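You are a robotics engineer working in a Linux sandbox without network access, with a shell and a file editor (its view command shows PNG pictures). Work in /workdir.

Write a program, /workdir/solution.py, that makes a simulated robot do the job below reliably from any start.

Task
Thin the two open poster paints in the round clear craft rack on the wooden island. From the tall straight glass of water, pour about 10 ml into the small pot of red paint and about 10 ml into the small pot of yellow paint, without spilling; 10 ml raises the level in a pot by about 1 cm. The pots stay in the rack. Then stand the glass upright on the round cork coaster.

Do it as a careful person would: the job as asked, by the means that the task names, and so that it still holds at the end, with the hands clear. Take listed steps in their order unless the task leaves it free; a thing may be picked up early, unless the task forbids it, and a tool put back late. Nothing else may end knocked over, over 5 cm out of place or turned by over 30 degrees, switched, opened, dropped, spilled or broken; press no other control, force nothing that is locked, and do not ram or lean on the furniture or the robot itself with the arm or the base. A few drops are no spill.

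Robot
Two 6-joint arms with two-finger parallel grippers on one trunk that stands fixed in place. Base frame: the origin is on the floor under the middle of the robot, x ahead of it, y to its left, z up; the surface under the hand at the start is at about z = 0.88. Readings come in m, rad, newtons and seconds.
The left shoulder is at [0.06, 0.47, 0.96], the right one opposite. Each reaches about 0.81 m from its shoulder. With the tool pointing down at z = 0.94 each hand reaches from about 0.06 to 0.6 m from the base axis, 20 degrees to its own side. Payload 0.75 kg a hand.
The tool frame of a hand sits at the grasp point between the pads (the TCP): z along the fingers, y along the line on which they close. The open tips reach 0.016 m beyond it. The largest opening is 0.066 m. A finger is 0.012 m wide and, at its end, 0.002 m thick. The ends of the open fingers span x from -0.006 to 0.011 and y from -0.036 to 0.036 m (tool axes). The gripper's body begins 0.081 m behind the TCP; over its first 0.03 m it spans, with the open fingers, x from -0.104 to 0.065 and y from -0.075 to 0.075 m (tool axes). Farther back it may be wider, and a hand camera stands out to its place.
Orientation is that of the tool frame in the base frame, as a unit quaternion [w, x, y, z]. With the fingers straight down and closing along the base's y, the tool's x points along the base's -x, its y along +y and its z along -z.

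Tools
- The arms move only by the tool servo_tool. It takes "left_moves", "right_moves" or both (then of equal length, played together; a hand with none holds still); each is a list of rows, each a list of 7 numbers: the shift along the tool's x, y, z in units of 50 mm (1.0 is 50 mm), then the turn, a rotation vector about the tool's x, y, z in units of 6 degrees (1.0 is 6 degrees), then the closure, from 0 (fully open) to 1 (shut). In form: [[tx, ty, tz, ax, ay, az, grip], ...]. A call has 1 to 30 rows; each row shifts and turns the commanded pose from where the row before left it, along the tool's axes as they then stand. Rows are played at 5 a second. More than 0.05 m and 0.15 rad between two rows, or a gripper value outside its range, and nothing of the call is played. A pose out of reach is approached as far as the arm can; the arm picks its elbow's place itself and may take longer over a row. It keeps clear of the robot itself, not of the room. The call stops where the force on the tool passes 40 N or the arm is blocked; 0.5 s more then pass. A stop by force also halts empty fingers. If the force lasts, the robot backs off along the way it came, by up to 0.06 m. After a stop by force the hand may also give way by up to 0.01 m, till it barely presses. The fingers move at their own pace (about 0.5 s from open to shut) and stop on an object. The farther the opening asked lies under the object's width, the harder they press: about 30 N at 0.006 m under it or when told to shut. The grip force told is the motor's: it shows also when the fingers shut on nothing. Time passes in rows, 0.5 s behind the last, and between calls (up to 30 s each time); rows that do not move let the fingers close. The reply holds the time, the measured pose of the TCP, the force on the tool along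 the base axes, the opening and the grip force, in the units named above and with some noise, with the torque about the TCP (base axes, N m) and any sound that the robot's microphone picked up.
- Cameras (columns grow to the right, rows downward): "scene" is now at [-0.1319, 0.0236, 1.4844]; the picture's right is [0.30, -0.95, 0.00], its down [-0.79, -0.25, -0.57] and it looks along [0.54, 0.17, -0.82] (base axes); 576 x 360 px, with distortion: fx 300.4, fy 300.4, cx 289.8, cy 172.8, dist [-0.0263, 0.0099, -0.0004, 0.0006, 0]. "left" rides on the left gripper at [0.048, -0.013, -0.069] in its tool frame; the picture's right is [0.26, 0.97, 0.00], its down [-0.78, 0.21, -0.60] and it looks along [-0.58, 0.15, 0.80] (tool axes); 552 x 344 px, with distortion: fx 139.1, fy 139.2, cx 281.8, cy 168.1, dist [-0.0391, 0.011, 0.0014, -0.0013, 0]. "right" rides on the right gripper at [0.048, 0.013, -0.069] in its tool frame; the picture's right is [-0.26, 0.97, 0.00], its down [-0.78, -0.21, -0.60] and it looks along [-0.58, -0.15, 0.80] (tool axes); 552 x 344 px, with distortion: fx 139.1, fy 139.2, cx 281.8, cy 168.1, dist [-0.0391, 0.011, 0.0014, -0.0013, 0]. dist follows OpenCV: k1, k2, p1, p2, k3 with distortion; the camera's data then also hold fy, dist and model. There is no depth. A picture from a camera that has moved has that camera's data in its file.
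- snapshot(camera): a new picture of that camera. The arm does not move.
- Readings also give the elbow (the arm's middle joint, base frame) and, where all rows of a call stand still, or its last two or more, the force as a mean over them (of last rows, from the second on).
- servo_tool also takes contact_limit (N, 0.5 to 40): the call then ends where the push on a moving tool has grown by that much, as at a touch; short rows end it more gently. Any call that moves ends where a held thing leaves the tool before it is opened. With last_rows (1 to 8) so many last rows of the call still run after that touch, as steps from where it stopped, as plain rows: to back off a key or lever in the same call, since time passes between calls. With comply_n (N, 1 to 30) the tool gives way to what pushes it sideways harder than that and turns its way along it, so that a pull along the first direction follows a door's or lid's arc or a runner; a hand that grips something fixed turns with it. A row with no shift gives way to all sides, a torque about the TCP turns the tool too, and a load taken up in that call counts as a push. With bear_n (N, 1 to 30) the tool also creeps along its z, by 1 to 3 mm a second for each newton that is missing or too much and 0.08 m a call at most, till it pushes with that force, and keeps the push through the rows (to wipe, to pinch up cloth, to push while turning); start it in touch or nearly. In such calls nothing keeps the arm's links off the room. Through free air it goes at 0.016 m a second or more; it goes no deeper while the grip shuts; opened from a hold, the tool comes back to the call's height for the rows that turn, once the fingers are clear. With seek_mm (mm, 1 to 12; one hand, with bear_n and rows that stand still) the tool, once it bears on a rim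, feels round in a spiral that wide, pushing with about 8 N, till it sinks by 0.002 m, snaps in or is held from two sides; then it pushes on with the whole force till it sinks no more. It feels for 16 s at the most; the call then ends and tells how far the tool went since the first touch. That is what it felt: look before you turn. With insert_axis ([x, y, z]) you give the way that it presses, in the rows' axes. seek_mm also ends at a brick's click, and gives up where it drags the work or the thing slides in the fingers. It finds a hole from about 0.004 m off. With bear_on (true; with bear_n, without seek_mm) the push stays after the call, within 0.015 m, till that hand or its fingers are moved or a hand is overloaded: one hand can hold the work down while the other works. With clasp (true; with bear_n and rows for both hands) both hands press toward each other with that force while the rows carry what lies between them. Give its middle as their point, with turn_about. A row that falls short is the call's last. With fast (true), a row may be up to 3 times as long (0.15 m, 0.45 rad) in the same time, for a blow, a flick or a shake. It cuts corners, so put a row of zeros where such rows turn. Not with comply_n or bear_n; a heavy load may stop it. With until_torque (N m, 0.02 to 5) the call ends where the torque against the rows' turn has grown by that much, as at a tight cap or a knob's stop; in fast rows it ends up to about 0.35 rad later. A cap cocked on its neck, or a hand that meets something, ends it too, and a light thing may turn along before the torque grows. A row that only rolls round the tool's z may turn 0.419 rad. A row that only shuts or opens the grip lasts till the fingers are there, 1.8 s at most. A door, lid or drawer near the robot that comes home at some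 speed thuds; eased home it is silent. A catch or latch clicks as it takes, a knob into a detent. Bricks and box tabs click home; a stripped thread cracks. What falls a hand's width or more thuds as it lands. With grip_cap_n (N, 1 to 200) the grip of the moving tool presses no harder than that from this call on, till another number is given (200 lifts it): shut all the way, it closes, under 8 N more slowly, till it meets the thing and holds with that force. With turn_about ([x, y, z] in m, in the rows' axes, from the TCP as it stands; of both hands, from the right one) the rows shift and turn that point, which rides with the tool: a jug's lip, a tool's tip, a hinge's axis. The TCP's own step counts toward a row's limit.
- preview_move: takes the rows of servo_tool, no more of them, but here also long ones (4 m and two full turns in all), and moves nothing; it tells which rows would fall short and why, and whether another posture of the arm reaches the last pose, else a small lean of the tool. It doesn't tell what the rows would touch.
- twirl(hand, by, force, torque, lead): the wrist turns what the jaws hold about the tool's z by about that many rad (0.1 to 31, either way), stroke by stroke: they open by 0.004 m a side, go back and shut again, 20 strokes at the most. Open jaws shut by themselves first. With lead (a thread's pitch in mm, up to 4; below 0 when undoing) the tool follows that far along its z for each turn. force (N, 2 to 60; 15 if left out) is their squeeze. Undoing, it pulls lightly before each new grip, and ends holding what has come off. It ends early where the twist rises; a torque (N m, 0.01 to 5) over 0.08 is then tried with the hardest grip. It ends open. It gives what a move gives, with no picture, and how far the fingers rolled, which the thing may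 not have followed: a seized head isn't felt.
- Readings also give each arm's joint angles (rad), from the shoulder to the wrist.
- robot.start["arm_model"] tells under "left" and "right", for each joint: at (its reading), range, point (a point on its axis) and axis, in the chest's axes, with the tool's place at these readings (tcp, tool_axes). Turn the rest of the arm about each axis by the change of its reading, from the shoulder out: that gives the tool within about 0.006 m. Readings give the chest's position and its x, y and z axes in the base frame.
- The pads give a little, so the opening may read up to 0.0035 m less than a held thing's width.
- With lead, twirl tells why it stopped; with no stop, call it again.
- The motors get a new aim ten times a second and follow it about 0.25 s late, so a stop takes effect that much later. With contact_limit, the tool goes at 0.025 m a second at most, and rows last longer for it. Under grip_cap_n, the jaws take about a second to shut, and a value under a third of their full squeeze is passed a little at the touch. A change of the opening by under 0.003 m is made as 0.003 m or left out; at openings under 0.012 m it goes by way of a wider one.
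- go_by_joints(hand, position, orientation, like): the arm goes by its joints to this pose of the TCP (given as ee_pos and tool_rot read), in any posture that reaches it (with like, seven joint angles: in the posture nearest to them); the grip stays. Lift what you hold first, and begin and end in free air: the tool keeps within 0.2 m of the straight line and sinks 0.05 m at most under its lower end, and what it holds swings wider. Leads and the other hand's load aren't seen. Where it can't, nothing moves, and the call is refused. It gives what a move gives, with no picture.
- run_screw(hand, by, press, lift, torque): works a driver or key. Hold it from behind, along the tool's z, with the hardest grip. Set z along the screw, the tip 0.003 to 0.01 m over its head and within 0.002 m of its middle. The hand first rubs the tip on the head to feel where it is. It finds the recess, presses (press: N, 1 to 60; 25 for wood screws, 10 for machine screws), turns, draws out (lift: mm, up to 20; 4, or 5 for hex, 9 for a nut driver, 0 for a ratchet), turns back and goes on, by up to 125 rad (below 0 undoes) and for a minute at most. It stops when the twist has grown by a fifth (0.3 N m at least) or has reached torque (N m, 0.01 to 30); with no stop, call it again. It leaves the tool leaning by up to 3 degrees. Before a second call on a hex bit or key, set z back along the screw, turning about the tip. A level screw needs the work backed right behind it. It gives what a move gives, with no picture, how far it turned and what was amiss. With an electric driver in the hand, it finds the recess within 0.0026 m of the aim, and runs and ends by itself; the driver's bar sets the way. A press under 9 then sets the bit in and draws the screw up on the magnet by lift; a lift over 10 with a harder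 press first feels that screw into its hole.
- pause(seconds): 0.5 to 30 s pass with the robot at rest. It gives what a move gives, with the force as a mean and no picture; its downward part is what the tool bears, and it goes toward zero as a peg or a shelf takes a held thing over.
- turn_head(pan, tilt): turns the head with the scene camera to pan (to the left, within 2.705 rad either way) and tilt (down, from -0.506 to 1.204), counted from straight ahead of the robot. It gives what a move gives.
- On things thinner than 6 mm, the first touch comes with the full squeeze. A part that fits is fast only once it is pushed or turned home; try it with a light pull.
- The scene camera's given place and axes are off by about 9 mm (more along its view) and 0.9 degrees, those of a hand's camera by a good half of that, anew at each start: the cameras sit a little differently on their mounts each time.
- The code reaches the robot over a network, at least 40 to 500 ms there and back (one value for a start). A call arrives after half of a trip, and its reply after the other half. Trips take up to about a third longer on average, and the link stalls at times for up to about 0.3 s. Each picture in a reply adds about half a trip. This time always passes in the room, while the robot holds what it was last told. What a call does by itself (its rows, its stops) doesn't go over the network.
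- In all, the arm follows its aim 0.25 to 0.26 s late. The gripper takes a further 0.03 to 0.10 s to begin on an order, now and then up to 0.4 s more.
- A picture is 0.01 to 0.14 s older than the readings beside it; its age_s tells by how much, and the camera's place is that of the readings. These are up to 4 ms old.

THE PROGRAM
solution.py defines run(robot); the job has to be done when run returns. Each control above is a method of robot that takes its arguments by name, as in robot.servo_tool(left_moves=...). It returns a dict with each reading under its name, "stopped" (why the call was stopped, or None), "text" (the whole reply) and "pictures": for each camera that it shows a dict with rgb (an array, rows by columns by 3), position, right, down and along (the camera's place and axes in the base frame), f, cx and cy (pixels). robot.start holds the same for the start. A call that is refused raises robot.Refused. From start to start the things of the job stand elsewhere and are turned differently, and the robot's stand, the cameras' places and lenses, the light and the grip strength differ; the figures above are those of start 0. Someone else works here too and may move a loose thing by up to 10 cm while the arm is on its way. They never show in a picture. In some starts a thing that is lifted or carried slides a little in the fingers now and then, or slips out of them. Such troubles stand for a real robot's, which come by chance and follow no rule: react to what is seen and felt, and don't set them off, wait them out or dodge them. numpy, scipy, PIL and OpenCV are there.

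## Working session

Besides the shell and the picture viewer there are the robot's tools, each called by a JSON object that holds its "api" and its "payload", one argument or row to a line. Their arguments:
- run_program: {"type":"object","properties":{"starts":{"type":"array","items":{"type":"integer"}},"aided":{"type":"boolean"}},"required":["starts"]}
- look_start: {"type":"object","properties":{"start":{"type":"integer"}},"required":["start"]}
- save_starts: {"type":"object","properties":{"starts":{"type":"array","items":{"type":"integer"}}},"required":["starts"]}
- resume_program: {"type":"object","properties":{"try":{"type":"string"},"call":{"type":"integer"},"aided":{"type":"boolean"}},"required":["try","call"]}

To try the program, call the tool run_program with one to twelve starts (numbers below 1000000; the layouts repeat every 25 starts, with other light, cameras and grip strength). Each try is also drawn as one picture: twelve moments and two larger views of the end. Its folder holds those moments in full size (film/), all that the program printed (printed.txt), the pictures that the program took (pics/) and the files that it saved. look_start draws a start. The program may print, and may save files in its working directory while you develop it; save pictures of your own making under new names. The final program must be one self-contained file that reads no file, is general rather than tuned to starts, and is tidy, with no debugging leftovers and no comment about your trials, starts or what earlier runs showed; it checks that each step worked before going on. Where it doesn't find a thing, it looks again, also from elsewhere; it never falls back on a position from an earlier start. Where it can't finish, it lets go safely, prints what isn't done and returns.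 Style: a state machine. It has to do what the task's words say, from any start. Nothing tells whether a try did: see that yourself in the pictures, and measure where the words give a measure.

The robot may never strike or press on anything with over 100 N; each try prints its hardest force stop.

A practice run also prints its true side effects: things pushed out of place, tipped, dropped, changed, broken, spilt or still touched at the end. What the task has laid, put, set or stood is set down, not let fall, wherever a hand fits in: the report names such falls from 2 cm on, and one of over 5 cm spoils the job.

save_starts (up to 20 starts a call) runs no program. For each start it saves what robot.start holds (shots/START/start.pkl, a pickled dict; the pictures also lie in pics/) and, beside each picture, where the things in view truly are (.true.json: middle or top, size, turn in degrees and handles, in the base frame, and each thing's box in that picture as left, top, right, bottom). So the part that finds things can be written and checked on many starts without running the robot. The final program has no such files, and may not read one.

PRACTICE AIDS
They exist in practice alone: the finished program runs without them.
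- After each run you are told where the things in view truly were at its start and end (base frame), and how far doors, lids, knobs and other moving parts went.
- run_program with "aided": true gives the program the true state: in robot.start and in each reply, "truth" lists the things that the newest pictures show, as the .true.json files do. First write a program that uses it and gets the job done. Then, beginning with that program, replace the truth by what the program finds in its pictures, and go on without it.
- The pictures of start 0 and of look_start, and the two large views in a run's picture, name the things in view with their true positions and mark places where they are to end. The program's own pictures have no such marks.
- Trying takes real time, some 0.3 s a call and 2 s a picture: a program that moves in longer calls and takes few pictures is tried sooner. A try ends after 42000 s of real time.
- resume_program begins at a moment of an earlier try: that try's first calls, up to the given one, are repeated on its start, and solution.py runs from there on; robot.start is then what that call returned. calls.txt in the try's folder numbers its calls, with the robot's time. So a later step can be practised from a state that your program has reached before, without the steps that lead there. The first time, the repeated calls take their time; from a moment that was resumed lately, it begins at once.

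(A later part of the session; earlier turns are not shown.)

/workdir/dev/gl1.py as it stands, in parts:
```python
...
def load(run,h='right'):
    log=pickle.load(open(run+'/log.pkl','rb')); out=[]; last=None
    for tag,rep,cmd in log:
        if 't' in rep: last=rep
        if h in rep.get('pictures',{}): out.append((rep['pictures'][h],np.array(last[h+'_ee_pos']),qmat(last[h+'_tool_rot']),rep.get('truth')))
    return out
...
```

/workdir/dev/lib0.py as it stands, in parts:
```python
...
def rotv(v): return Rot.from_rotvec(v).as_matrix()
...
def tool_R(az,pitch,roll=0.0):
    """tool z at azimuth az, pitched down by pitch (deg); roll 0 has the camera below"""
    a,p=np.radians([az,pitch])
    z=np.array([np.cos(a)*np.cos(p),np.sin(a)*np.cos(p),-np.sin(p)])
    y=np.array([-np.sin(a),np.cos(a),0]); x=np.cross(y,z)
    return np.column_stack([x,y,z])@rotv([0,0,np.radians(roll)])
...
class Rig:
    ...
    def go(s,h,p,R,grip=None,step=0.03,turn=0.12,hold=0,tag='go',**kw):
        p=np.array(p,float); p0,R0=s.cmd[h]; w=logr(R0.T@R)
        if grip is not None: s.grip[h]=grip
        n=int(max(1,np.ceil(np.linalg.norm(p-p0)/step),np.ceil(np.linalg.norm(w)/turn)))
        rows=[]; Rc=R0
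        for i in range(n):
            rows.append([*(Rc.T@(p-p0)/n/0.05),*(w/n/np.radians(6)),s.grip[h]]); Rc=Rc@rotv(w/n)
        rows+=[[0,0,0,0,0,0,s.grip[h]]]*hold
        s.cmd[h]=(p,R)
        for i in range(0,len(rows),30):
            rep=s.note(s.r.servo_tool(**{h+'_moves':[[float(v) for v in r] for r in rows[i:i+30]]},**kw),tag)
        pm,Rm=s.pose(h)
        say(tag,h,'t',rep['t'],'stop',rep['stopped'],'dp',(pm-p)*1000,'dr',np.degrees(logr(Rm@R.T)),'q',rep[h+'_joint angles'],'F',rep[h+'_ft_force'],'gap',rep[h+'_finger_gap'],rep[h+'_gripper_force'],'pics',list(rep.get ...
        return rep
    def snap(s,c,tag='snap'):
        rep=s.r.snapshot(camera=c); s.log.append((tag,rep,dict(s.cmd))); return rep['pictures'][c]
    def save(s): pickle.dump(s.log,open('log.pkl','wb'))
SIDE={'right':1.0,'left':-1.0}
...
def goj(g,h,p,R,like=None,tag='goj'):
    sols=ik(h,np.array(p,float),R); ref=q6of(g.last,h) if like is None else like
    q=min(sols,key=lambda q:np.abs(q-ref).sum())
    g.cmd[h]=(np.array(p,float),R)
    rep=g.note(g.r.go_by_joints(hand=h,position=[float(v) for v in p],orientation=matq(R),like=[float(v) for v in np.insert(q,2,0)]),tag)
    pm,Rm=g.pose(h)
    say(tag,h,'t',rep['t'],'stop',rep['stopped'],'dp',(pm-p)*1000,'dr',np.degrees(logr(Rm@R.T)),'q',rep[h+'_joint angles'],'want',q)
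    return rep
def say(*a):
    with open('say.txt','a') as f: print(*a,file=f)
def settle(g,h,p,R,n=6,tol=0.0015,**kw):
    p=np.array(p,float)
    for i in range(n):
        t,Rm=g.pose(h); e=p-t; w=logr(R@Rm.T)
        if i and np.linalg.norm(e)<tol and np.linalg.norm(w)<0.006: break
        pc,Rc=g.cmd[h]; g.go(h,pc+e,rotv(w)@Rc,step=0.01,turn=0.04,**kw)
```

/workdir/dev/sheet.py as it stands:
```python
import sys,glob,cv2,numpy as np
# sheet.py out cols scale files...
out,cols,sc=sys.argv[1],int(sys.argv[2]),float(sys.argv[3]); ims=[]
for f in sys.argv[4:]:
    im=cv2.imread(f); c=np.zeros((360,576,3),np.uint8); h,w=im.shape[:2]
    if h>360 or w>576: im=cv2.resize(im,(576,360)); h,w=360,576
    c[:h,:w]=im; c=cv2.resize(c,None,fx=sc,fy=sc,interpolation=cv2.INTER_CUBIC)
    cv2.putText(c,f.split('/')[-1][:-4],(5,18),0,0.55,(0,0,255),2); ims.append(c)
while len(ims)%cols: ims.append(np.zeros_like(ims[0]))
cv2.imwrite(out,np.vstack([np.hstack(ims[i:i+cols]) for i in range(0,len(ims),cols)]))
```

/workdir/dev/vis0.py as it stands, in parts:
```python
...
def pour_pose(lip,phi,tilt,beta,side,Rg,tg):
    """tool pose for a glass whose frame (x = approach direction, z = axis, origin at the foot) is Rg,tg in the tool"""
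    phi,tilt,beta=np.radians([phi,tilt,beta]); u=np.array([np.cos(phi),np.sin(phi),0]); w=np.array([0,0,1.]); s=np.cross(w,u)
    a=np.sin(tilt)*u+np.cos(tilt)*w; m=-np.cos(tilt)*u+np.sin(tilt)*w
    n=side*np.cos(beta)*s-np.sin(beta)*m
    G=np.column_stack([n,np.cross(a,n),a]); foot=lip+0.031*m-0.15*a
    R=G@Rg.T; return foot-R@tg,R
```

```bash
cd /workdir; R=$(ls -d runs/* | tail -1); cut -c1-200 $R/say.txt; python3 dev/sheet.py dev/s.png 3 1 $(ls $R/pics/*.png | tail -6)
```

```text
goj right t 16.7 stop None dp [  4.3   1.4 -11.3] dr [-1.2918  1.1333  0.0025] q [0.386, -0.405, 0.0, 2.365, 1.457, 1.038, -1.845] want [ 0.383  -0.4355  2.3652  1.4683  1.0464 -1.8391]
goj right t 18.3 stop None dp [ -1.2225  -3.7196 -10.8986] dr [-1.4079 -0.0077  0.1041] q [1.1, -0.11, 0.0, 2.162, 1.794, 0.305, -1.599] want [ 1.1014 -0.1143  2.144   1.8089  0.3051 -1.6016]
goj right t 19.5 stop None dp [ -2.2717  -2.9904 -10.498 ] dr [-1.1119 -0.3075  0.1384] q [0.902, 0.093, 0.0, 2.073, 1.56, 0.689, -0.977] want [ 0.9001  0.0862  2.0555  1.5594  0.6968 -0.9568]
go right t 21.1 stop None dp [ -1.9505  -4.8327 -11.3071] dr [-1.3748 -0.3715  0.0513] q [0.813, 0.269, 0.0, 1.934, 1.546, 0.826, -0.881] F [-11.0, -9.6, -2.1] gap 0.0566 30.7 pics []
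go right t 21.8 stop None dp [ -0.9292  -4.975  -11.0162] dr [-1.3201 -0.13   -0.1022] q [0.813, 0.276, 0.0, 1.923, 1.546, 0.833, -0.876] F [-9.7, -9.8, -1.7] gap 0.0566 29.6 pics []
[{'name': 'tall glass', 'centre': [0.276, -0.029, 0.975], 'size': [0.064, 0.062, 0.15], 'yaw': -90.0, 'tilt': 64, 'foot_top_z': [0.91, 1.04]}]
goj left t 23.8 stop None dp [ 0.2  3.6 -7.2] dr [1.1608 0.8169 0.3321] q [0.941, 0.009, 0.0, 1.339, 0.093, 1.484, -0.267] want [ 0.9448  0.0066  1.3214  0.0941  1.4772 -0.2698]
goj left t 25.1 stop None dp [-0.1  4.6 -8.5] dr [1.4483 0.535  0.2347] q [0.983, 0.412, 0.0, 1.012, 0.185, 1.454, -0.581] want [ 0.9848  0.4111  0.9906  0.1918  1.4477 -0.5815]
goj left t 26.4 stop None dp [  0.7  -2.7 -20.6] dr [ 2.2968  1.3254 -0.4415] q [0.958, 0.274, 0.0, 1.414, 0.199, 1.112, -0.501] want [ 0.9552  0.2282  1.4217  0.2037  1.1011 -0.4975]
```

View /workdir/dev/s.png

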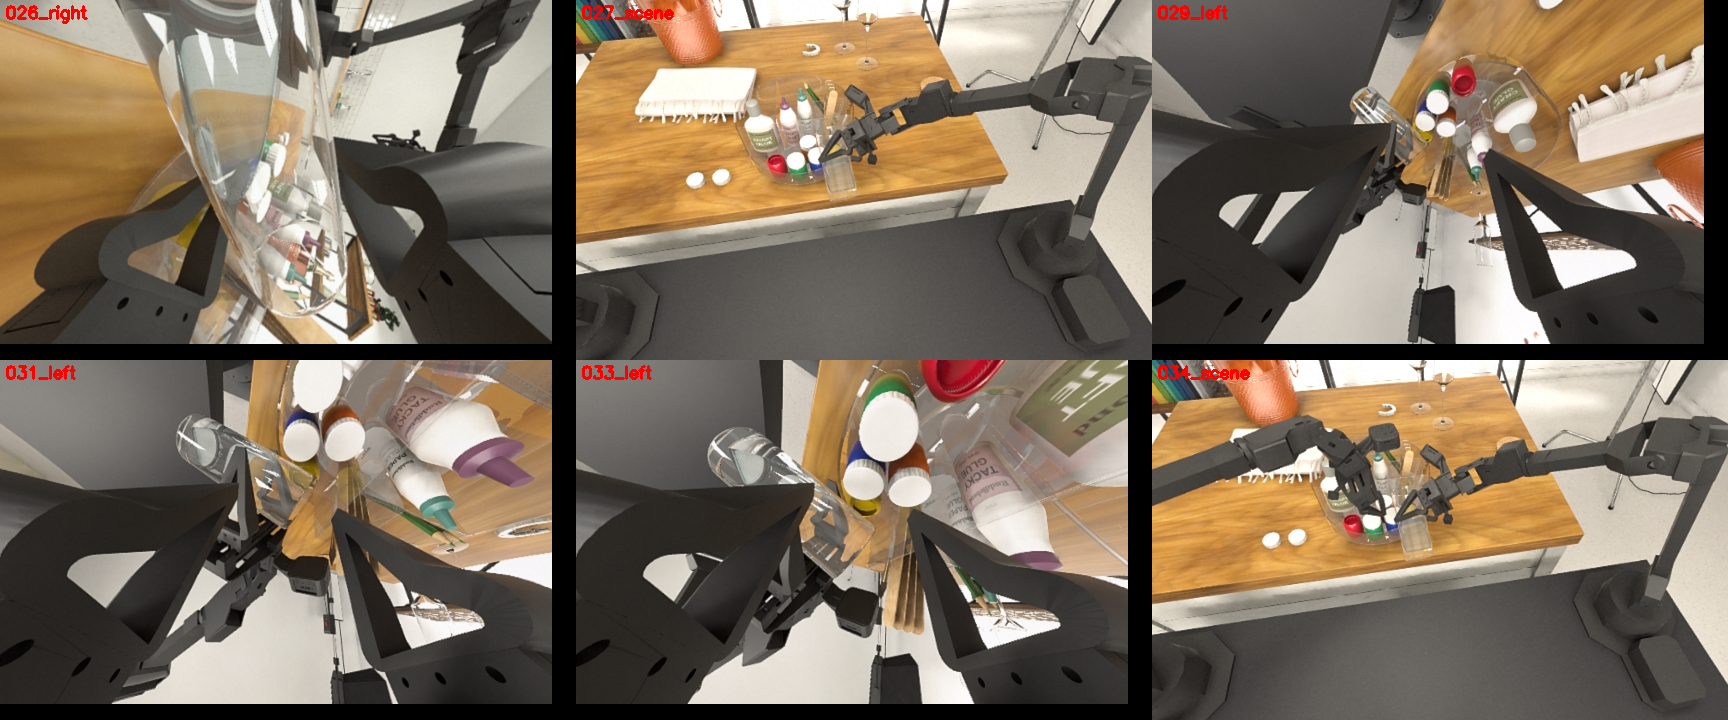

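```bash
cd /workdir; cat runs/007_start9/calls.txt | tail -3; cat > dev/e6.py <<'E'
def truth(rep,name): 
    return [t for t in rep['truth'] if t['name']==name]
Rg=np.array([[-0.2619, -0.0155, -0.965 ],[-0.0041,  0.9999, -0.015 ],[ 0.9651, -0.    , -0.2619]]); tg=np.array([0.083 , 0.0015, 0.0108])
Rg=Rot.from_matrix(Rg).as_matrix()
def run(robot):
    g=Rig(robot); h='right'; g.grip[h]=1.0
    Y=np.array([0.35,-0.03,0.944])
    R=rotv([np.radians(-10),0,0])@tool_R(180,90)
    goj(g,'left',Y+[-0.06,0.15,0.2],R)
    g.go('left',*g.cmd['left'],grip=0.9,hold=2)
    goj(g,'left',Y+[-0.043,0.055,0.085],R); g.snap('left'); g.snap('scene')
    for tilt in(66,68,70,71,72,73,74,75,76,77):
        p,R=pour_pose(Y+[0.006,0.012,0.033],5,tilt,20,1,Rg,tg)
        settle(g,h,p,R,n=2); g.snap('left'); say(tilt,truth(g.log[-1][1],'tall glass'),[l for l in g.last['text'].split('\n') if not l.startswith(('left','chest','head','right'))]); g.snap('right')
    g.save()
E
cat dev/lib0.py dev/vis0.py dev/e6.py > solution.py
cat > dev/crop.py <<'E'
import sys,cv2,numpy as np
# crop.py cols scale x0 y0 x1 y1 files...
cols,sc=int(sys.argv[1]),float(sys.argv[2]); x0,y0,x1,y1=map(int,sys.argv[3:7]); ims=[]
for f in sys.argv[7:]:
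    c=cv2.resize(cv2.imread(f)[y0:y1,x0:x1],None,fx=sc,fy=sc,interpolation=cv2.INTER_CUBIC)
    cv2.putText(c,f.split('/')[-1][:3],(3,14),0,0.5,(255,0,255),2); ims.append(c)
while len(ims)%cols: ims.append(np.zeros_like(ims[0]))
cv2.imwrite('dev/s.png',np.vstack([np.hstack(ims[i:i+cols]) for i in range(0,len(ims),cols)]))
E
```

```text
28 26.4 s go_by_joints
29 26.5 s snapshot
30 26.6 s snapshot
```

{"api": "resume_program", "payload": {
  "try": "runs/007_start9",
  "call": 24,
  "aided": true
}}

```text
start 9: the program ran to its end; ended at 45 s after 44 calls; force stops 0; side effects: highball tipped; highball is still touched; picture: runs/008_start9/film.png
truly, at the start (base frame, m): tall glass middle [0.483, -0.159, 0.955], turned -110.0 degrees; poster paint pot middle [0.335, 0.108, 0.92], turned -90.0 degrees; poster paint pot middle [0.35, -0.03, 0.92], turned -90.0 degrees; coaster middle [0.599, -0.369, 0.883], turned 61.0 degrees; art brush middle [0.422, -0.067, 0.967], turned -90.0 degrees; wooden craft stick middle [0.4, -0.023, 0.983], turned -90.0 degrees; wooden craft stick middle [0.411, -0.024, 0.983], turned -90.0 degrees; wooden craft stick middle [0.422, -0.025, 0.984], turned -90.0 degrees; wooden craft stick middle [0.433, -0.025, 0.984], turned -90.0 degrees; paint pot lid middle [0.35, 0.31, 0.886], turned -90.0 degrees; paint pot lid middle [0.326, 0.013, 0.951], turned -90.0 degrees; paint pot lid middle [0.367, 0.03, 0.951], turned -90.0 degrees; poster paint pot middle [0.326, 0.013, 0.92], turned -90.0 degrees; glue cap middle [0.457, 0.031, 1.023], turned -90.0 degrees; green pencil middle [0.467, -0.007, 0.971], turned -90.0 degrees; paint pot lid middle [0.35, 0.25, 0.886], turned -90.0 degrees
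truly, at the end (base frame, m): tall glass middle [0.272, -0.028, 0.994], turned -88.0 degrees; poster paint pot middle [0.335, 0.108, 0.92], turned -90.0 degrees; poster paint pot middle [0.35, -0.03, 0.92], turned -90.0 degrees; paint pot lid middle [0.326, 0.013, 0.951], turned -90.0 degrees; paint pot lid middle [0.319, 0.06, 0.951], turned -90.0 degrees; poster paint pot middle [0.326, 0.013, 0.92], turned -90.0 degrees; paint pot lid middle [0.367, 0.03, 0.951], turned -90.0 degrees; poster paint pot middle [0.319, 0.06, 0.92], turned -90.0 degrees; wooden craft stick middle [0.4, -0.023, 0.983], turned -90.0 degrees; poster paint pot middle [0.367, 0.03, 0.92], turned -90.0 degrees; wooden craft stick middle [0.411, -0.024, 0.983], turned -90.0 degrees; wooden craft stick middle [0.422, -0.025, 0.984], turned -90.0 degrees; wooden craft stick middle [0.433, -0.025, 0.984], turned -90.0 degrees; art brush middle [0.425, -0.067, 0.967], turned -91.0 degrees; glue cap middle [0.421, 0.138, 1.029], turned -90.0 degrees; craft turntable middle [0.441, 0.044, 0.928], turned to -0.0 degrees (shut 0.0, open 360.0)
truly, parts that move: craft turntable turns from 0 (shut) to 360 (open) degrees: -0 at the start, -0 to -0 on the way, -0 at the end
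```

```bash
cd /workdir; R=$(ls -d runs/* | tail -1); grep -v '^go ' $R/say.txt | cut -c1-200 ; python3 dev/sheet.py dev/s.png 3 1 $(ls $R/pics/*left.png | tail -11 | head -1) $(ls $R/pics/*scene.png | tail -1)  $(ls $R/pics/*left.png | tail -1)
```

```text
goj left t 26.0 stop None dp [-0.5  0.5 -5.9] dr [0.7106 0.3823 0.4265] q [0.942, 0.155, 0.0, 1.117, 0.101, 1.74, -2.169] want [ 0.9406  0.1556  1.0981  0.1041  1.7455 -2.1756]
goj left t 28.6 stop None dp [-1.   4.4 -7.1] dr [ 1.0532  0.9132 -0.0799] q [1.025, 0.431, 0.0, 1.1, 0.094, 1.485, -2.119] want [ 1.0289  0.4314  1.0791  0.09    1.4815 -2.114 ]
66 [{'name': 'tall glass', 'centre': [0.27, -0.029, 0.973], 'size': [0.064, 0.062, 0.15], 'yaw': -89.0, 'tilt': 66, 'foot_top_z': [0.91, 1.036]}] ['t: 30.3']
68 [{'name': 'tall glass', 'centre': [0.27, -0.029, 0.977], 'size': [0.064, 0.062, 0.15], 'yaw': -89.0, 'tilt': 68, 'foot_top_z': [0.915, 1.038]}] ['t: 32.0']
70 [{'name': 'tall glass', 'centre': [0.271, -0.028, 0.983], 'size': [0.064, 0.062, 0.15], 'yaw': -89.0, 'tilt': 70, 'foot_top_z': [0.923, 1.042]}] ['t: 33.6']
71 [{'name': 'tall glass', 'centre': [0.27, -0.029, 0.984], 'size': [0.064, 0.062, 0.15], 'yaw': -89.0, 'tilt': 71, 'foot_top_z': [0.926, 1.042]}] ['t: 35.3']
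72 [{'name': 'tall glass', 'centre': [0.27, -0.029, 0.985], 'size': [0.064, 0.062, 0.15], 'yaw': -88.0, 'tilt': 72, 'foot_top_z': [0.928, 1.043]}] ['t: 37.0']
73 [{'name': 'tall glass', 'centre': [0.269, -0.029, 0.988], 'size': [0.064, 0.062, 0.15], 'yaw': -88.0, 'tilt': 73, 'foot_top_z': [0.932, 1.044]}] ['t: 38.9']
74 [{'name': 'tall glass', 'centre': [0.272, -0.029, 0.99], 'size': [0.064, 0.062, 0.15], 'yaw': -88.0, 'tilt': 73, 'foot_top_z': [0.934, 1.046]}] ['t: 40.7']
75 [{'name': 'tall glass', 'centre': [0.271, -0.03, 0.99], 'size': [0.064, 0.062, 0.15], 'yaw': -88.0, 'tilt': 75, 'foot_top_z': [0.936, 1.045]}] ['t: 41.6']
76 [{'name': 'tall glass', 'centre': [0.271, -0.029, 0.991], 'size': [0.064, 0.062, 0.15], 'yaw': -87.0, 'tilt': 76, 'foot_top_z': [0.938, 1.044]}] ['t: 43.4']
77 [{'name': 'tall glass', 'centre': [0.272, -0.028, 0.994], 'size': [0.064, 0.062, 0.15], 'yaw': -88.0, 'tilt': 77, 'foot_top_z': [0.942, 1.046]}] ['t: 45.1']
```

View /workdir/dev/s.png

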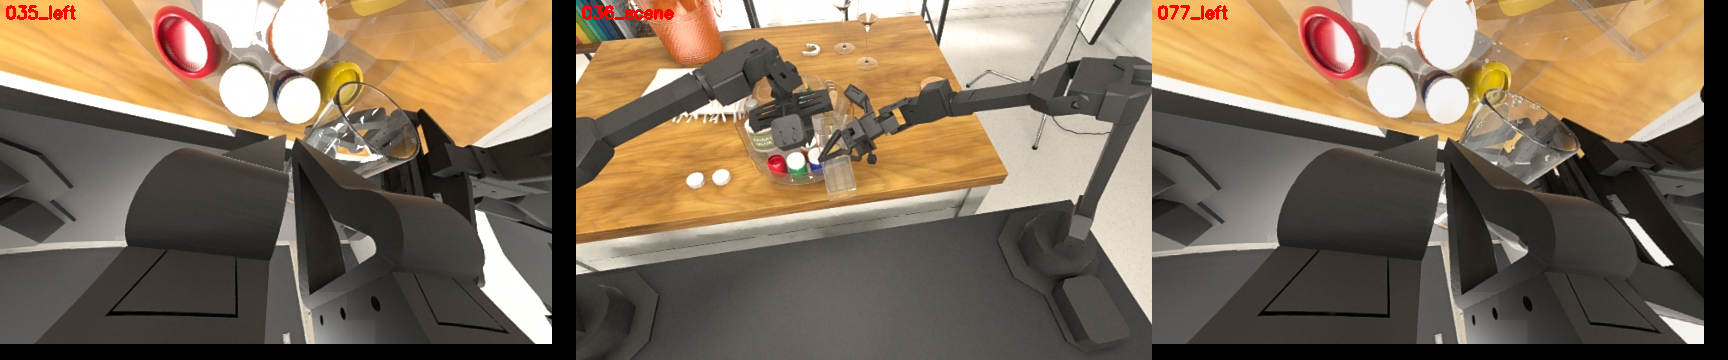

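```bash
cd /workdir; R=runs/008_start9; python3 dev/crop.py 5 3.6 300 50 395 145 $(ls $R/pics/*left.png | tail -10); cp dev/s.png dev/s1.png;  python3 dev/crop.py 5 2 190 170 360 330 $(ls $R/pics/*right.png | tail -10); python3 -c "
import cv2,numpy as np
a=cv2.imread('dev/s1.png');b=cv2.imread('dev/s.png');cv2.imwrite('dev/s.png',np.vstack([a[:,:1700],b[:,:1700]]))"
```

```text
(no output)
```

View /workdir/dev/s.png

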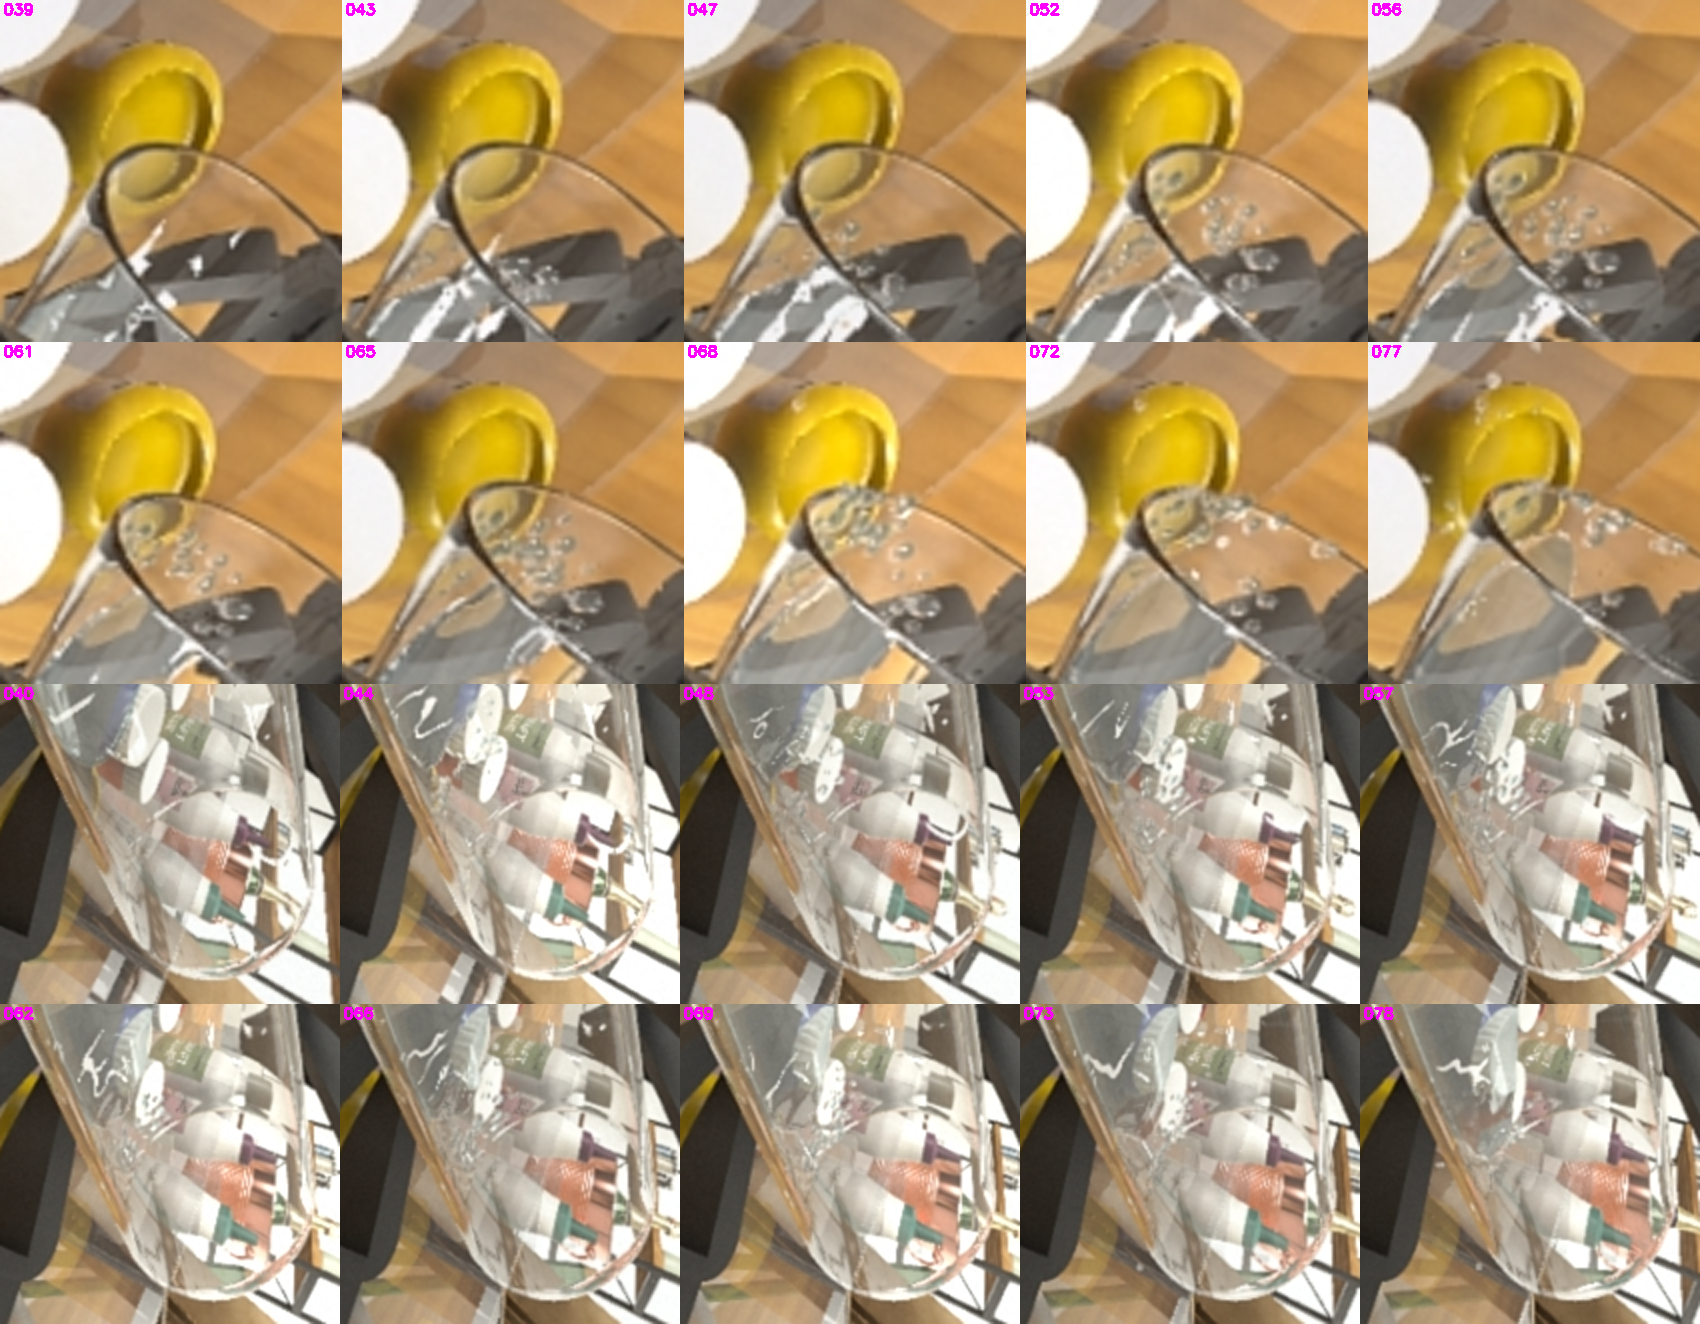

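```bash
cd /workdir; grep -n "" runs/008_start9/calls.txt | sed -n '18,32p' | tr '\n' ';'; cat > dev/e7.py <<'E'
def truth(rep,name): 
    return [t for t in rep['truth'] if t['name']==name]
Rg=np.array([[-0.2619, -0.0155, -0.965 ],[-0.0041,  0.9999, -0.015 ],[ 0.9651, -0.    , -0.2619]]); tg=np.array([0.083 , 0.0015, 0.0108])
Rg=Rot.from_matrix(Rg).as_matrix()
def run(robot):
    g=Rig(robot); h='right'; g.grip[h]=1.0
    Y=np.array([0.35,-0.03,0.944])
    R=rotv([np.radians(-10),0,0])@tool_R(180,90)
    goj(g,'left',Y+[-0.06,0.15,0.2],R)
    g.go('left',*g.cmd['left'],grip=0.9,hold=2)
    goj(g,'left',Y+[-0.035,0.05,0.085],R)
    goj(g,h,*pour_pose(Y+[0.0,0.012,0.045],5,66,20,1,Rg,tg))
    for tilt in(69,72,74,76,77,78,79,80,81,82):
        p,R=pour_pose(Y+[0.0,0.007,0.018+max(0,74-tilt)*0.002],5,tilt,20,1,Rg,tg)
        if tilt<77: settle(g,h,p,R,n=3)
        else: g.go(h,g.cmd[h][0]+p-pp,g.cmd[h][1]@Rp.T@R,turn=0.005)
        pp,Rp=p,R
        g.snap('left'); say(tilt,g.last['t'],truth(g.log[-1][1],'tall glass'),[l for l in g.last['text'].split('\n') if not l.startswith(('left','chest','head','right'))])
        if tilt>=78: robot.pause(seconds=1.5); g.snap('left')
    p,R=pour_pose(Y+[0.0,0.007,0.035],5,68,20,1,Rg,tg); g.go(h,g.cmd[h][0]+p-pp,g.cmd[h][1]@Rp.T@R,turn=0.05); g.snap('left');pp,Rp=p,R
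    p,R=pour_pose(Y+[-0.05,0.007,0.06],5,55,20,1,Rg,tg); g.go(h,g.cmd[h][0]+p-pp,g.cmd[h][1]@Rp.T@R,turn=0.05); g.snap('left')
    robot.pause(seconds=5); g.snap('left'); g.snap('scene')
    g.save()
E
cat dev/lib0.py dev/vis0.py dev/e7.py > solution.py
```

```text
18:18 18.3 s go_by_joints;19:19 19.5 s go_by_joints;20:20 21.1 s servo_tool;21:21 21.8 s servo_tool;22:22 21.9 s snapshot;23:23 22.0 s snapshot;24:24 23.8 s go_by_joints;25:25 26.0 s go_by_joints;26:26 27.5 s servo_tool;27:27 28.6 s go_by_joints;28:28 28.6 s snapshot;29:29 28.7 s snapshot;30:30 29.5 s servo_tool;31:31 30.3 s servo_tool;32:32 30.3 s snapshot;
```

{"api": "resume_program", "payload": {
  "try": "runs/007_start9",
  "call": 24,
  "aided": true
}}

```text
start 9: the program ran to its end; ended at 68 s after 49 calls; force stops 0; side effects: highball tipped; spilled 14 ml or g; highball is still touched; something was spilt; picture: runs/009_start9/film.png
truly, at the start (base frame, m): tall glass middle [0.483, -0.159, 0.955], turned -110.0 degrees; poster paint pot middle [0.335, 0.108, 0.92], turned -90.0 degrees; poster paint pot middle [0.35, -0.03, 0.92], turned -90.0 degrees; coaster middle [0.599, -0.369, 0.883], turned 61.0 degrees; art brush middle [0.422, -0.067, 0.967], turned -90.0 degrees; wooden craft stick middle [0.4, -0.023, 0.983], turned -90.0 degrees; wooden craft stick middle [0.411, -0.024, 0.983], turned -90.0 degrees; wooden craft stick middle [0.422, -0.025, 0.984], turned -90.0 degrees; wooden craft stick middle [0.433, -0.025, 0.984], turned -90.0 degrees; paint pot lid middle [0.35, 0.31, 0.886], turned -90.0 degrees; paint pot lid middle [0.326, 0.013, 0.951], turned -90.0 degrees; paint pot lid middle [0.367, 0.03, 0.951], turned -90.0 degrees; poster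 paint pot middle [0.326, 0.013, 0.92], turned -90.0 degrees; glue cap middle [0.457, 0.031, 1.023], turned -90.0 degrees; green pencil middle [0.467, -0.007, 0.971], turned -90.0 degrees; paint pot lid middle [0.35, 0.25, 0.886], turned -90.0 degrees
truly, at the end (base frame, m): tall glass middle [0.22, -0.033, 0.977], turned -91.0 degrees; poster paint pot middle [0.335, 0.108, 0.92], turned -90.0 degrees; poster paint pot middle [0.35, -0.03, 0.92], turned -90.0 degrees; coaster middle [0.599, -0.369, 0.883], turned 61.0 degrees; paint pot lid middle [0.326, 0.013, 0.951], turned -90.0 degrees; paint pot lid middle [0.319, 0.06, 0.951], turned -90.0 degrees; paint pot lid middle [0.367, 0.03, 0.951], turned -90.0 degrees; wooden craft stick middle [0.4, -0.023, 0.982], turned -90.0 degrees; poster paint pot middle [0.326, 0.013, 0.92], turned -90.0 degrees; poster paint pot middle [0.319, 0.06, 0.92], turned -90.0 degrees; wooden craft stick middle [0.411, -0.024, 0.983], turned -90.0 degrees; poster paint pot middle [0.367, 0.03, 0.92], turned -90.0 degrees; wooden craft stick middle [0.422, -0.024, 0.984], turned -90.0 degrees; wooden craft stick middle [0.433, -0.025, 0.984], turned -90.0 degrees; art brush middle [0.43, -0.067, 0.966], turned -92.0 degrees; glue cap middle [0.421, 0.138, 1.029], turned -90.0 degrees
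```

```bash
cd /workdir; R=$(ls -d runs/* | tail -1); grep -v '^go' $R/say.txt | sed "s/'name': 'tall glass', //; s/'size.*'yaw'//" | cut -c1-200 ; python3 dev/crop.py 6 3.6 300 55 380 135 $(ls $R/pics/*left.png | tail -18)
```

```text
69 32.0 [{'centre': [0.264, -0.035, 0.975], : -89.0, 'tilt': 69, 'foot_top_z': [0.914, 1.036]}] ['t: 32.0']
72 34.6 [{'centre': [0.264, -0.034, 0.978], : -88.0, 'tilt': 71, 'foot_top_z': [0.92, 1.036]}] ['t: 34.6']
74 37.2 [{'centre': [0.266, -0.034, 0.973], : -88.0, 'tilt': 74, 'foot_top_z': [0.918, 1.028]}] ['t: 37.2']
76 39.5 [{'centre': [0.265, -0.034, 0.976], : -88.0, 'tilt': 76, 'foot_top_z': [0.923, 1.029]}] ['t: 39.5']
77 41.0 [{'centre': [0.265, -0.034, 0.979], : -88.0, 'tilt': 77, 'foot_top_z': [0.927, 1.031]}] ['t: 41.0']
78 42.4 [{'centre': [0.266, -0.033, 0.983], : -87.0, 'tilt': 78, 'foot_top_z': [0.932, 1.034]}] ['t: 42.4']
79 46.0 [{'centre': [0.267, -0.034, 0.983], : -87.0, 'tilt': 78, 'foot_top_z': [0.933, 1.033]}] ['t: 46.0']
80 49.6 [{'centre': [0.267, -0.034, 0.985], : -87.0, 'tilt': 79, 'foot_top_z': [0.936, 1.034]}] ['t: 49.6']
81 53.1 [{'centre': [0.267, -0.033, 0.988], : -87.0, 'tilt': 80, 'foot_top_z': [0.94, 1.036]}] ['t: 53.1']
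82 56.7 [{'centre': [0.268, -0.034, 0.989], : -87.0, 'tilt': 82, 'foot_top_z': [0.943, 1.035]}] ['t: 56.7']
```

View /workdir/dev/s.png

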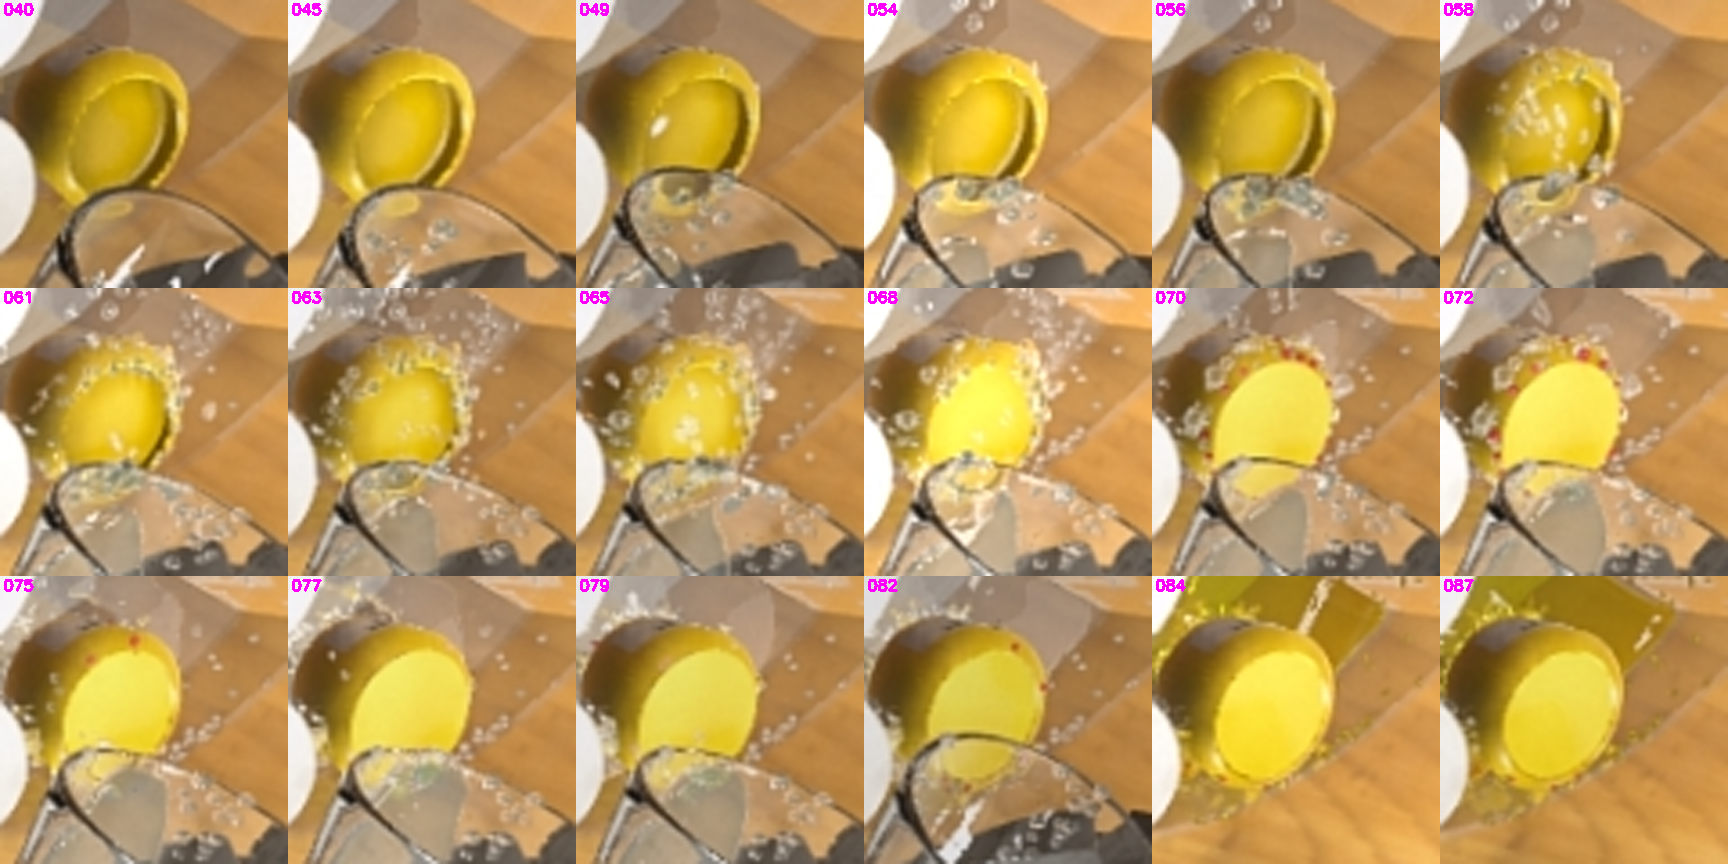

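```bash
cd /workdir; for r in runs/00[6789]*; do stat -c '%y %n' $r/solution.py $r/film.png | cut -c12-19,36-; done; cat > dev/e8.py <<'E'
def truth(rep,name): 
    return [t for t in rep['truth'] if t['name']==name]
def aim(h,P,az,elev,D,off=4):
    """tool pose whose camera sees P from azimuth az (direction of view) and elevation elev, near the top of the picture"""
    R=tool_R(az,elev-off); a,e=np.radians([az,elev]); d=np.array([np.cos(a)*np.cos(e),np.sin(a)*np.cos(e),-np.sin(e)])
    return P-D*d-R@np.array([0.048,0.013*SIDE[h],-0.069]),R
def run(robot):
    g=Rig(robot); h='left'
    pots=np.array([t['centre'] for t in truth(robot.start,'poster paint pot')]); Y=pots[pots[:,1].argmin()]+[0,0,0.024]; Rd=pots[pots[:,1].argmax()]+[0,0,0.024]
    goj(g,'right',[0.3,-0.47,1.2],tool_R(0,90))
    g.snap(h); g.go(h,*g.cmd[h],grip=0.9,hold=2)
    goj(g,h,*aim(h,Rd,-90,55,0.26))
    for P,az,el,D in((Rd,-90,45,0.17),(Rd,-80,45,0.11),(Rd,-80,45,0.08),(Rd,-90,60,0.17),(Y,-90,45,0.17),(Y,-80,48,0.11),(Y,-80,60,0.17)):
        p,R=aim(h,P,az,el,D); goj(g,h,p+[0,0,0.008],R); g.snap(h)
    g.save()
E
cat dev/lib0.py dev/vis0.py dev/e8.py > solution.py
```

```text
03:45:56 runs/006_start9/solution.py
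00:00:00 runs/006_start9/film.png
03:50:48 runs/007_start9/solution.py
00:00:00 runs/007_start9/film.png
03:52:30 runs/008_start9/solution.py
00:00:00 runs/008_start9/film.png
04:05:12 runs/009_start9/solution.py
00:00:00 runs/009_start9/film.png
```

{"api": "run_program", "payload": {
  "starts": [9,14,16],
  "aided": true
}}

```text
start 9: the program ran to its end; ended at 13 s after 18 calls; force stops 0; side effects: none; picture: runs/010_start9/film.png
truly, at the start (base frame, m): tall glass middle [0.483, -0.159, 0.955], turned -110.0 degrees; poster paint pot middle [0.335, 0.108, 0.92], turned -90.0 degrees; poster paint pot middle [0.35, -0.03, 0.92], turned -90.0 degrees; coaster middle [0.599, -0.369, 0.883], turned 61.0 degrees; art brush middle [0.422, -0.067, 0.967], turned -90.0 degrees; wooden craft stick middle [0.4, -0.023, 0.983], turned -90.0 degrees; wooden craft stick middle [0.411, -0.024, 0.983], turned -90.0 degrees; wooden craft stick middle [0.422, -0.025, 0.984], turned -90.0 degrees; wooden craft stick middle [0.433, -0.025, 0.984], turned -90.0 degrees; paint pot lid middle [0.35, 0.31, 0.886], turned -90.0 degrees; paint pot lid middle [0.326, 0.013, 0.951], turned -90.0 degrees; paint pot lid middle [0.367, 0.03, 0.951], turned -90.0 degrees; poster paint pot middle [0.326, 0.013, 0.92], turned -90.0 degrees; glue cap middle [0.457, 0.031, 1.023], turned -90.0 degrees; green pencil middle [0.467, -0.007, 0.971], turned -90.0 degrees; paint pot lid middle [0.35, 0.25, 0.886], turned -90.0 degrees
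truly, at the end (base frame, m): tall glass middle [0.483, -0.159, 0.955], turned -110.0 degrees; poster paint pot middle [0.335, 0.108, 0.92], turned -90.0 degrees; poster paint pot middle [0.35, -0.03, 0.92], turned -90.0 degrees; coaster middle [0.599, -0.369, 0.883], turned 61.0 degrees; wooden craft stick middle [0.4, -0.023, 0.983], turned -90.0 degrees; wooden craft stick middle [0.411, -0.024, 0.983], turned -90.0 degrees; wooden craft stick middle [0.422, -0.025, 0.984], turned -90.0 degrees; wooden craft stick middle [0.433, -0.025, 0.984], turned -90.0 degrees; glue cap middle [0.457, 0.031, 1.023], turned -90.0 degrees; art brush middle [0.422, -0.067, 0.967], turned -90.0 degrees; glue cap middle [0.427, 0.07, 1.029], turned -90.0 degrees; paint pot lid middle [0.326, 0.013, 0.951], turned -90.0 degrees; paint pot lid middle [0.367, 0.03, 0.951], turned -90.0 degrees; paint pot lid middle [0.319, 0.06, 0.951], turned -90.0 degrees; green pencil middle [0.467, -0.007, 0.971], turned -90.0 degrees; poster paint pot middle [0.326, 0.013, 0.92], turned -90.0 degrees
truly, parts that move: craft turntable turns from 0 (shut) to 360 (open) degrees: -0 at the start, -0 to -0 on the way, -0 at the end

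start 14: the program ran to its end; ended at 14 s after 18 calls; force stops 0; side effects: none; picture: runs/010_start14/film.png
truly, at the start (base frame, m): tall glass middle [0.408, -0.128, 0.955], turned -22.0 degrees; poster paint pot middle [0.43, 0.116, 0.92], turned -94.0 degrees; poster paint pot middle [0.443, -0.032, 0.92], turned -90.0 degrees; coaster middle [0.634, -0.225, 0.883], turned 166.0 degrees; paint pot lid middle [0.412, 0.058, 0.951], turned -90.0 degrees; paint pot lid middle [0.419, 0.011, 0.951], turned -90.0 degrees; poster paint pot middle [0.412, 0.058, 0.92], turned -90.0 degrees; glue cap middle [0.514, 0.136, 1.029], turned -90.0 degrees; paint pot lid middle [0.461, 0.028, 0.951], turned -90.0 degrees; glue cap middle [0.52, 0.068, 1.029], turned -90.0 degrees; poster paint pot middle [0.419, 0.011, 0.92], turned -90.0 degrees; wooden craft stick middle [0.493, -0.025, 0.983], turned -90.0 degrees; poster paint pot middle [0.461, 0.028, 0.92], turned -90.0 degrees; wooden craft stick middle [0.504, -0.026, 0.983], turned -90.0 degrees; glue cap middle [0.55, 0.029, 1.023], turned -90.0 degrees; wooden craft stick middle [0.515, -0.027, 0.984], turned -90.0 degrees
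truly, at the end (base frame, m): tall glass middle [0.408, -0.128, 0.955], turned -22.0 degrees; poster paint pot middle [0.43, 0.116, 0.92], turned -94.0 degrees; poster paint pot middle [0.443, -0.032, 0.92], turned -90.0 degrees; coaster middle [0.634, -0.225, 0.883], turned 166.0 degrees; wooden craft stick middle [0.493, -0.025, 0.983], turned -90.0 degrees; wooden craft stick middle [0.504, -0.026, 0.983], turned -90.0 degrees; wooden craft stick middle [0.515, -0.027, 0.984], turned -90.0 degrees; wooden craft stick middle [0.526, -0.027, 0.984], turned -90.0 degrees; art brush middle [0.515, -0.069, 0.967], turned -90.0 degrees; paint pot lid middle [0.419, 0.011, 0.951], turned -90.0 degrees; glue cap middle [0.55, 0.029, 1.023], turned -90.0 degrees; paint pot lid middle [0.461, 0.028, 0.951], turned -90.0 degrees; green pencil middle [0.56, -0.009, 0.971], turned -90.0 degrees; paint pot lid middle [0.412, 0.058, 0.951], turned -90.0 degrees; poster paint pot middle [0.419, 0.011, 0.92], turned -90.0 degrees; poster paint pot middle [0.461, 0.028, 0.92], turned -90.0 degrees
truly, parts that move: craft turntable turns from 0 (shut) to 360 (open) degrees: -0 at the start, -0 to -0 on the way, -0 at the end

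start 16: the program ran to its end; ended at 15 s after 18 calls; force stops 0; side effects: none; picture: runs/010_start16/film.png
truly, at the start (base frame, m): tall glass middle [0.36, -0.232, 0.955], turned -8.0 degrees; poster paint pot middle [0.432, 0.108, 0.92], turned -90.0 degrees; poster paint pot middle [0.447, -0.03, 0.92], turned -90.0 degrees; coaster middle [0.714, -0.278, 0.883], turned -136.0 degrees; art brush middle [0.519, -0.067, 0.967], turned -90.0 degrees; paint pot lid middle [0.423, 0.013, 0.951], turned -90.0 degrees; paint pot lid middle [0.35, 0.31, 0.886], turned -90.0 degrees; wooden craft stick middle [0.497, -0.023, 0.983], turned -90.0 degrees; wooden craft stick middle [0.508, -0.024, 0.983], turned -90.0 degrees; wooden craft stick middle [0.519, -0.025, 0.984], turned -90.0 degrees; wooden craft stick middle [0.53, -0.025, 0.984], turned -90.0 degrees; poster paint pot middle [0.423, 0.013, 0.92], turned -90.0 degrees; paint pot lid middle [0.465, 0.03, 0.951], turned -90.0 degrees; paint pot lid middle [0.416, 0.06, 0.951], turned -90.0 degrees; paint pot lid middle [0.35, 0.25, 0.886], turned -90.0 degrees; poster paint pot middle [0.465, 0.03, 0.92], turned -90.0 degrees
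truly, at the end (base frame, m): tall glass middle [0.36, -0.232, 0.955], turned -8.0 degrees; poster paint pot middle [0.432, 0.108, 0.92], turned -90.0 degrees; poster paint pot middle [0.447, -0.03, 0.92], turned -90.0 degrees; coaster middle [0.714, -0.278, 0.883], turned -136.0 degrees; wooden craft stick middle [0.497, -0.023, 0.983], turned -90.0 degrees; wooden craft stick middle [0.508, -0.024, 0.983], turned -90.0 degrees; wooden craft stick middle [0.519, -0.025, 0.984], turned -90.0 degrees; wooden craft stick middle [0.53, -0.025, 0.984], turned -90.0 degrees; glue cap middle [0.554, 0.031, 1.023], turned -90.0 degrees; glue cap middle [0.524, 0.07, 1.029], turned -90.0 degrees; art brush middle [0.519, -0.067, 0.967], turned -90.0 degrees; paint pot lid middle [0.465, 0.03, 0.951], turned -90.0 degrees; paint pot lid middle [0.423, 0.013, 0.951], turned -90.0 degrees; green pencil middle [0.564, -0.007, 0.971], turned -90.0 degrees; paint pot lid middle [0.416, 0.06, 0.951], turned -90.0 degrees; green pencil middle [0.578, -0.012, 0.968], turned -90.0 degrees
truly, parts that move: craft turntable turns from 0 (shut) to 360 (open) degrees: -0 at the start, -0 to -0 on the way, -0 at the end
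```

```bash
cd /workdir; python3 - <<'E'
import sys,glob; sys.path.insert(0,'/workdir/dev')
from lib0 import *
exec(open('dev/vis0.py').read())
rows=[]
for r in sorted(glob.glob('runs/010*')):
    log=pickle.load(open(r+'/log.pkl','rb')); row=[]
    P=[rep['pictures']['left'] for tag,rep,cmd in log if 'left' in rep.get('pictures',{})][1:]
    for i,p in enumerate(P):
        rgb=p['rgb'].astype(float); R_,G_,B_=rgb[...,0],rgb[...,1],rgb[...,2]
        m=((R_>2.2*G_)&(R_>50)) if i<4 else ((G_>3*B_)&(G_>0.72*R_)&(R_>70))
        m[130:]=0; m[:,:200]=0; m[:,380:]=0
        n,lab,st,cen=cv2.connectedComponentsWithStats(m.astype(np.uint8)); k=1+st[1:,4].argmax(); c=cen[k]; w=max(st[k,2],st[k,3])*0.6
        M=np.array([[120/w,0,120-120/w*c[0]],[0,120/w,120-120/w*c[1]]]); im=cv2.warpAffine(p['rgb'][:,:,::-1],M,(240,240),flags=cv2.INTER_CUBIC)
        cv2.putText(im,'%d,%d w%d'%(c[0],c[1],w/0.6),(2,12),0,0.45,(255,0,255)); row.append(im)
    rows.append(np.hstack(row))
cv2.imwrite('dev/s.png',np.vstack(rows))
E
```

```text
(no output)
```

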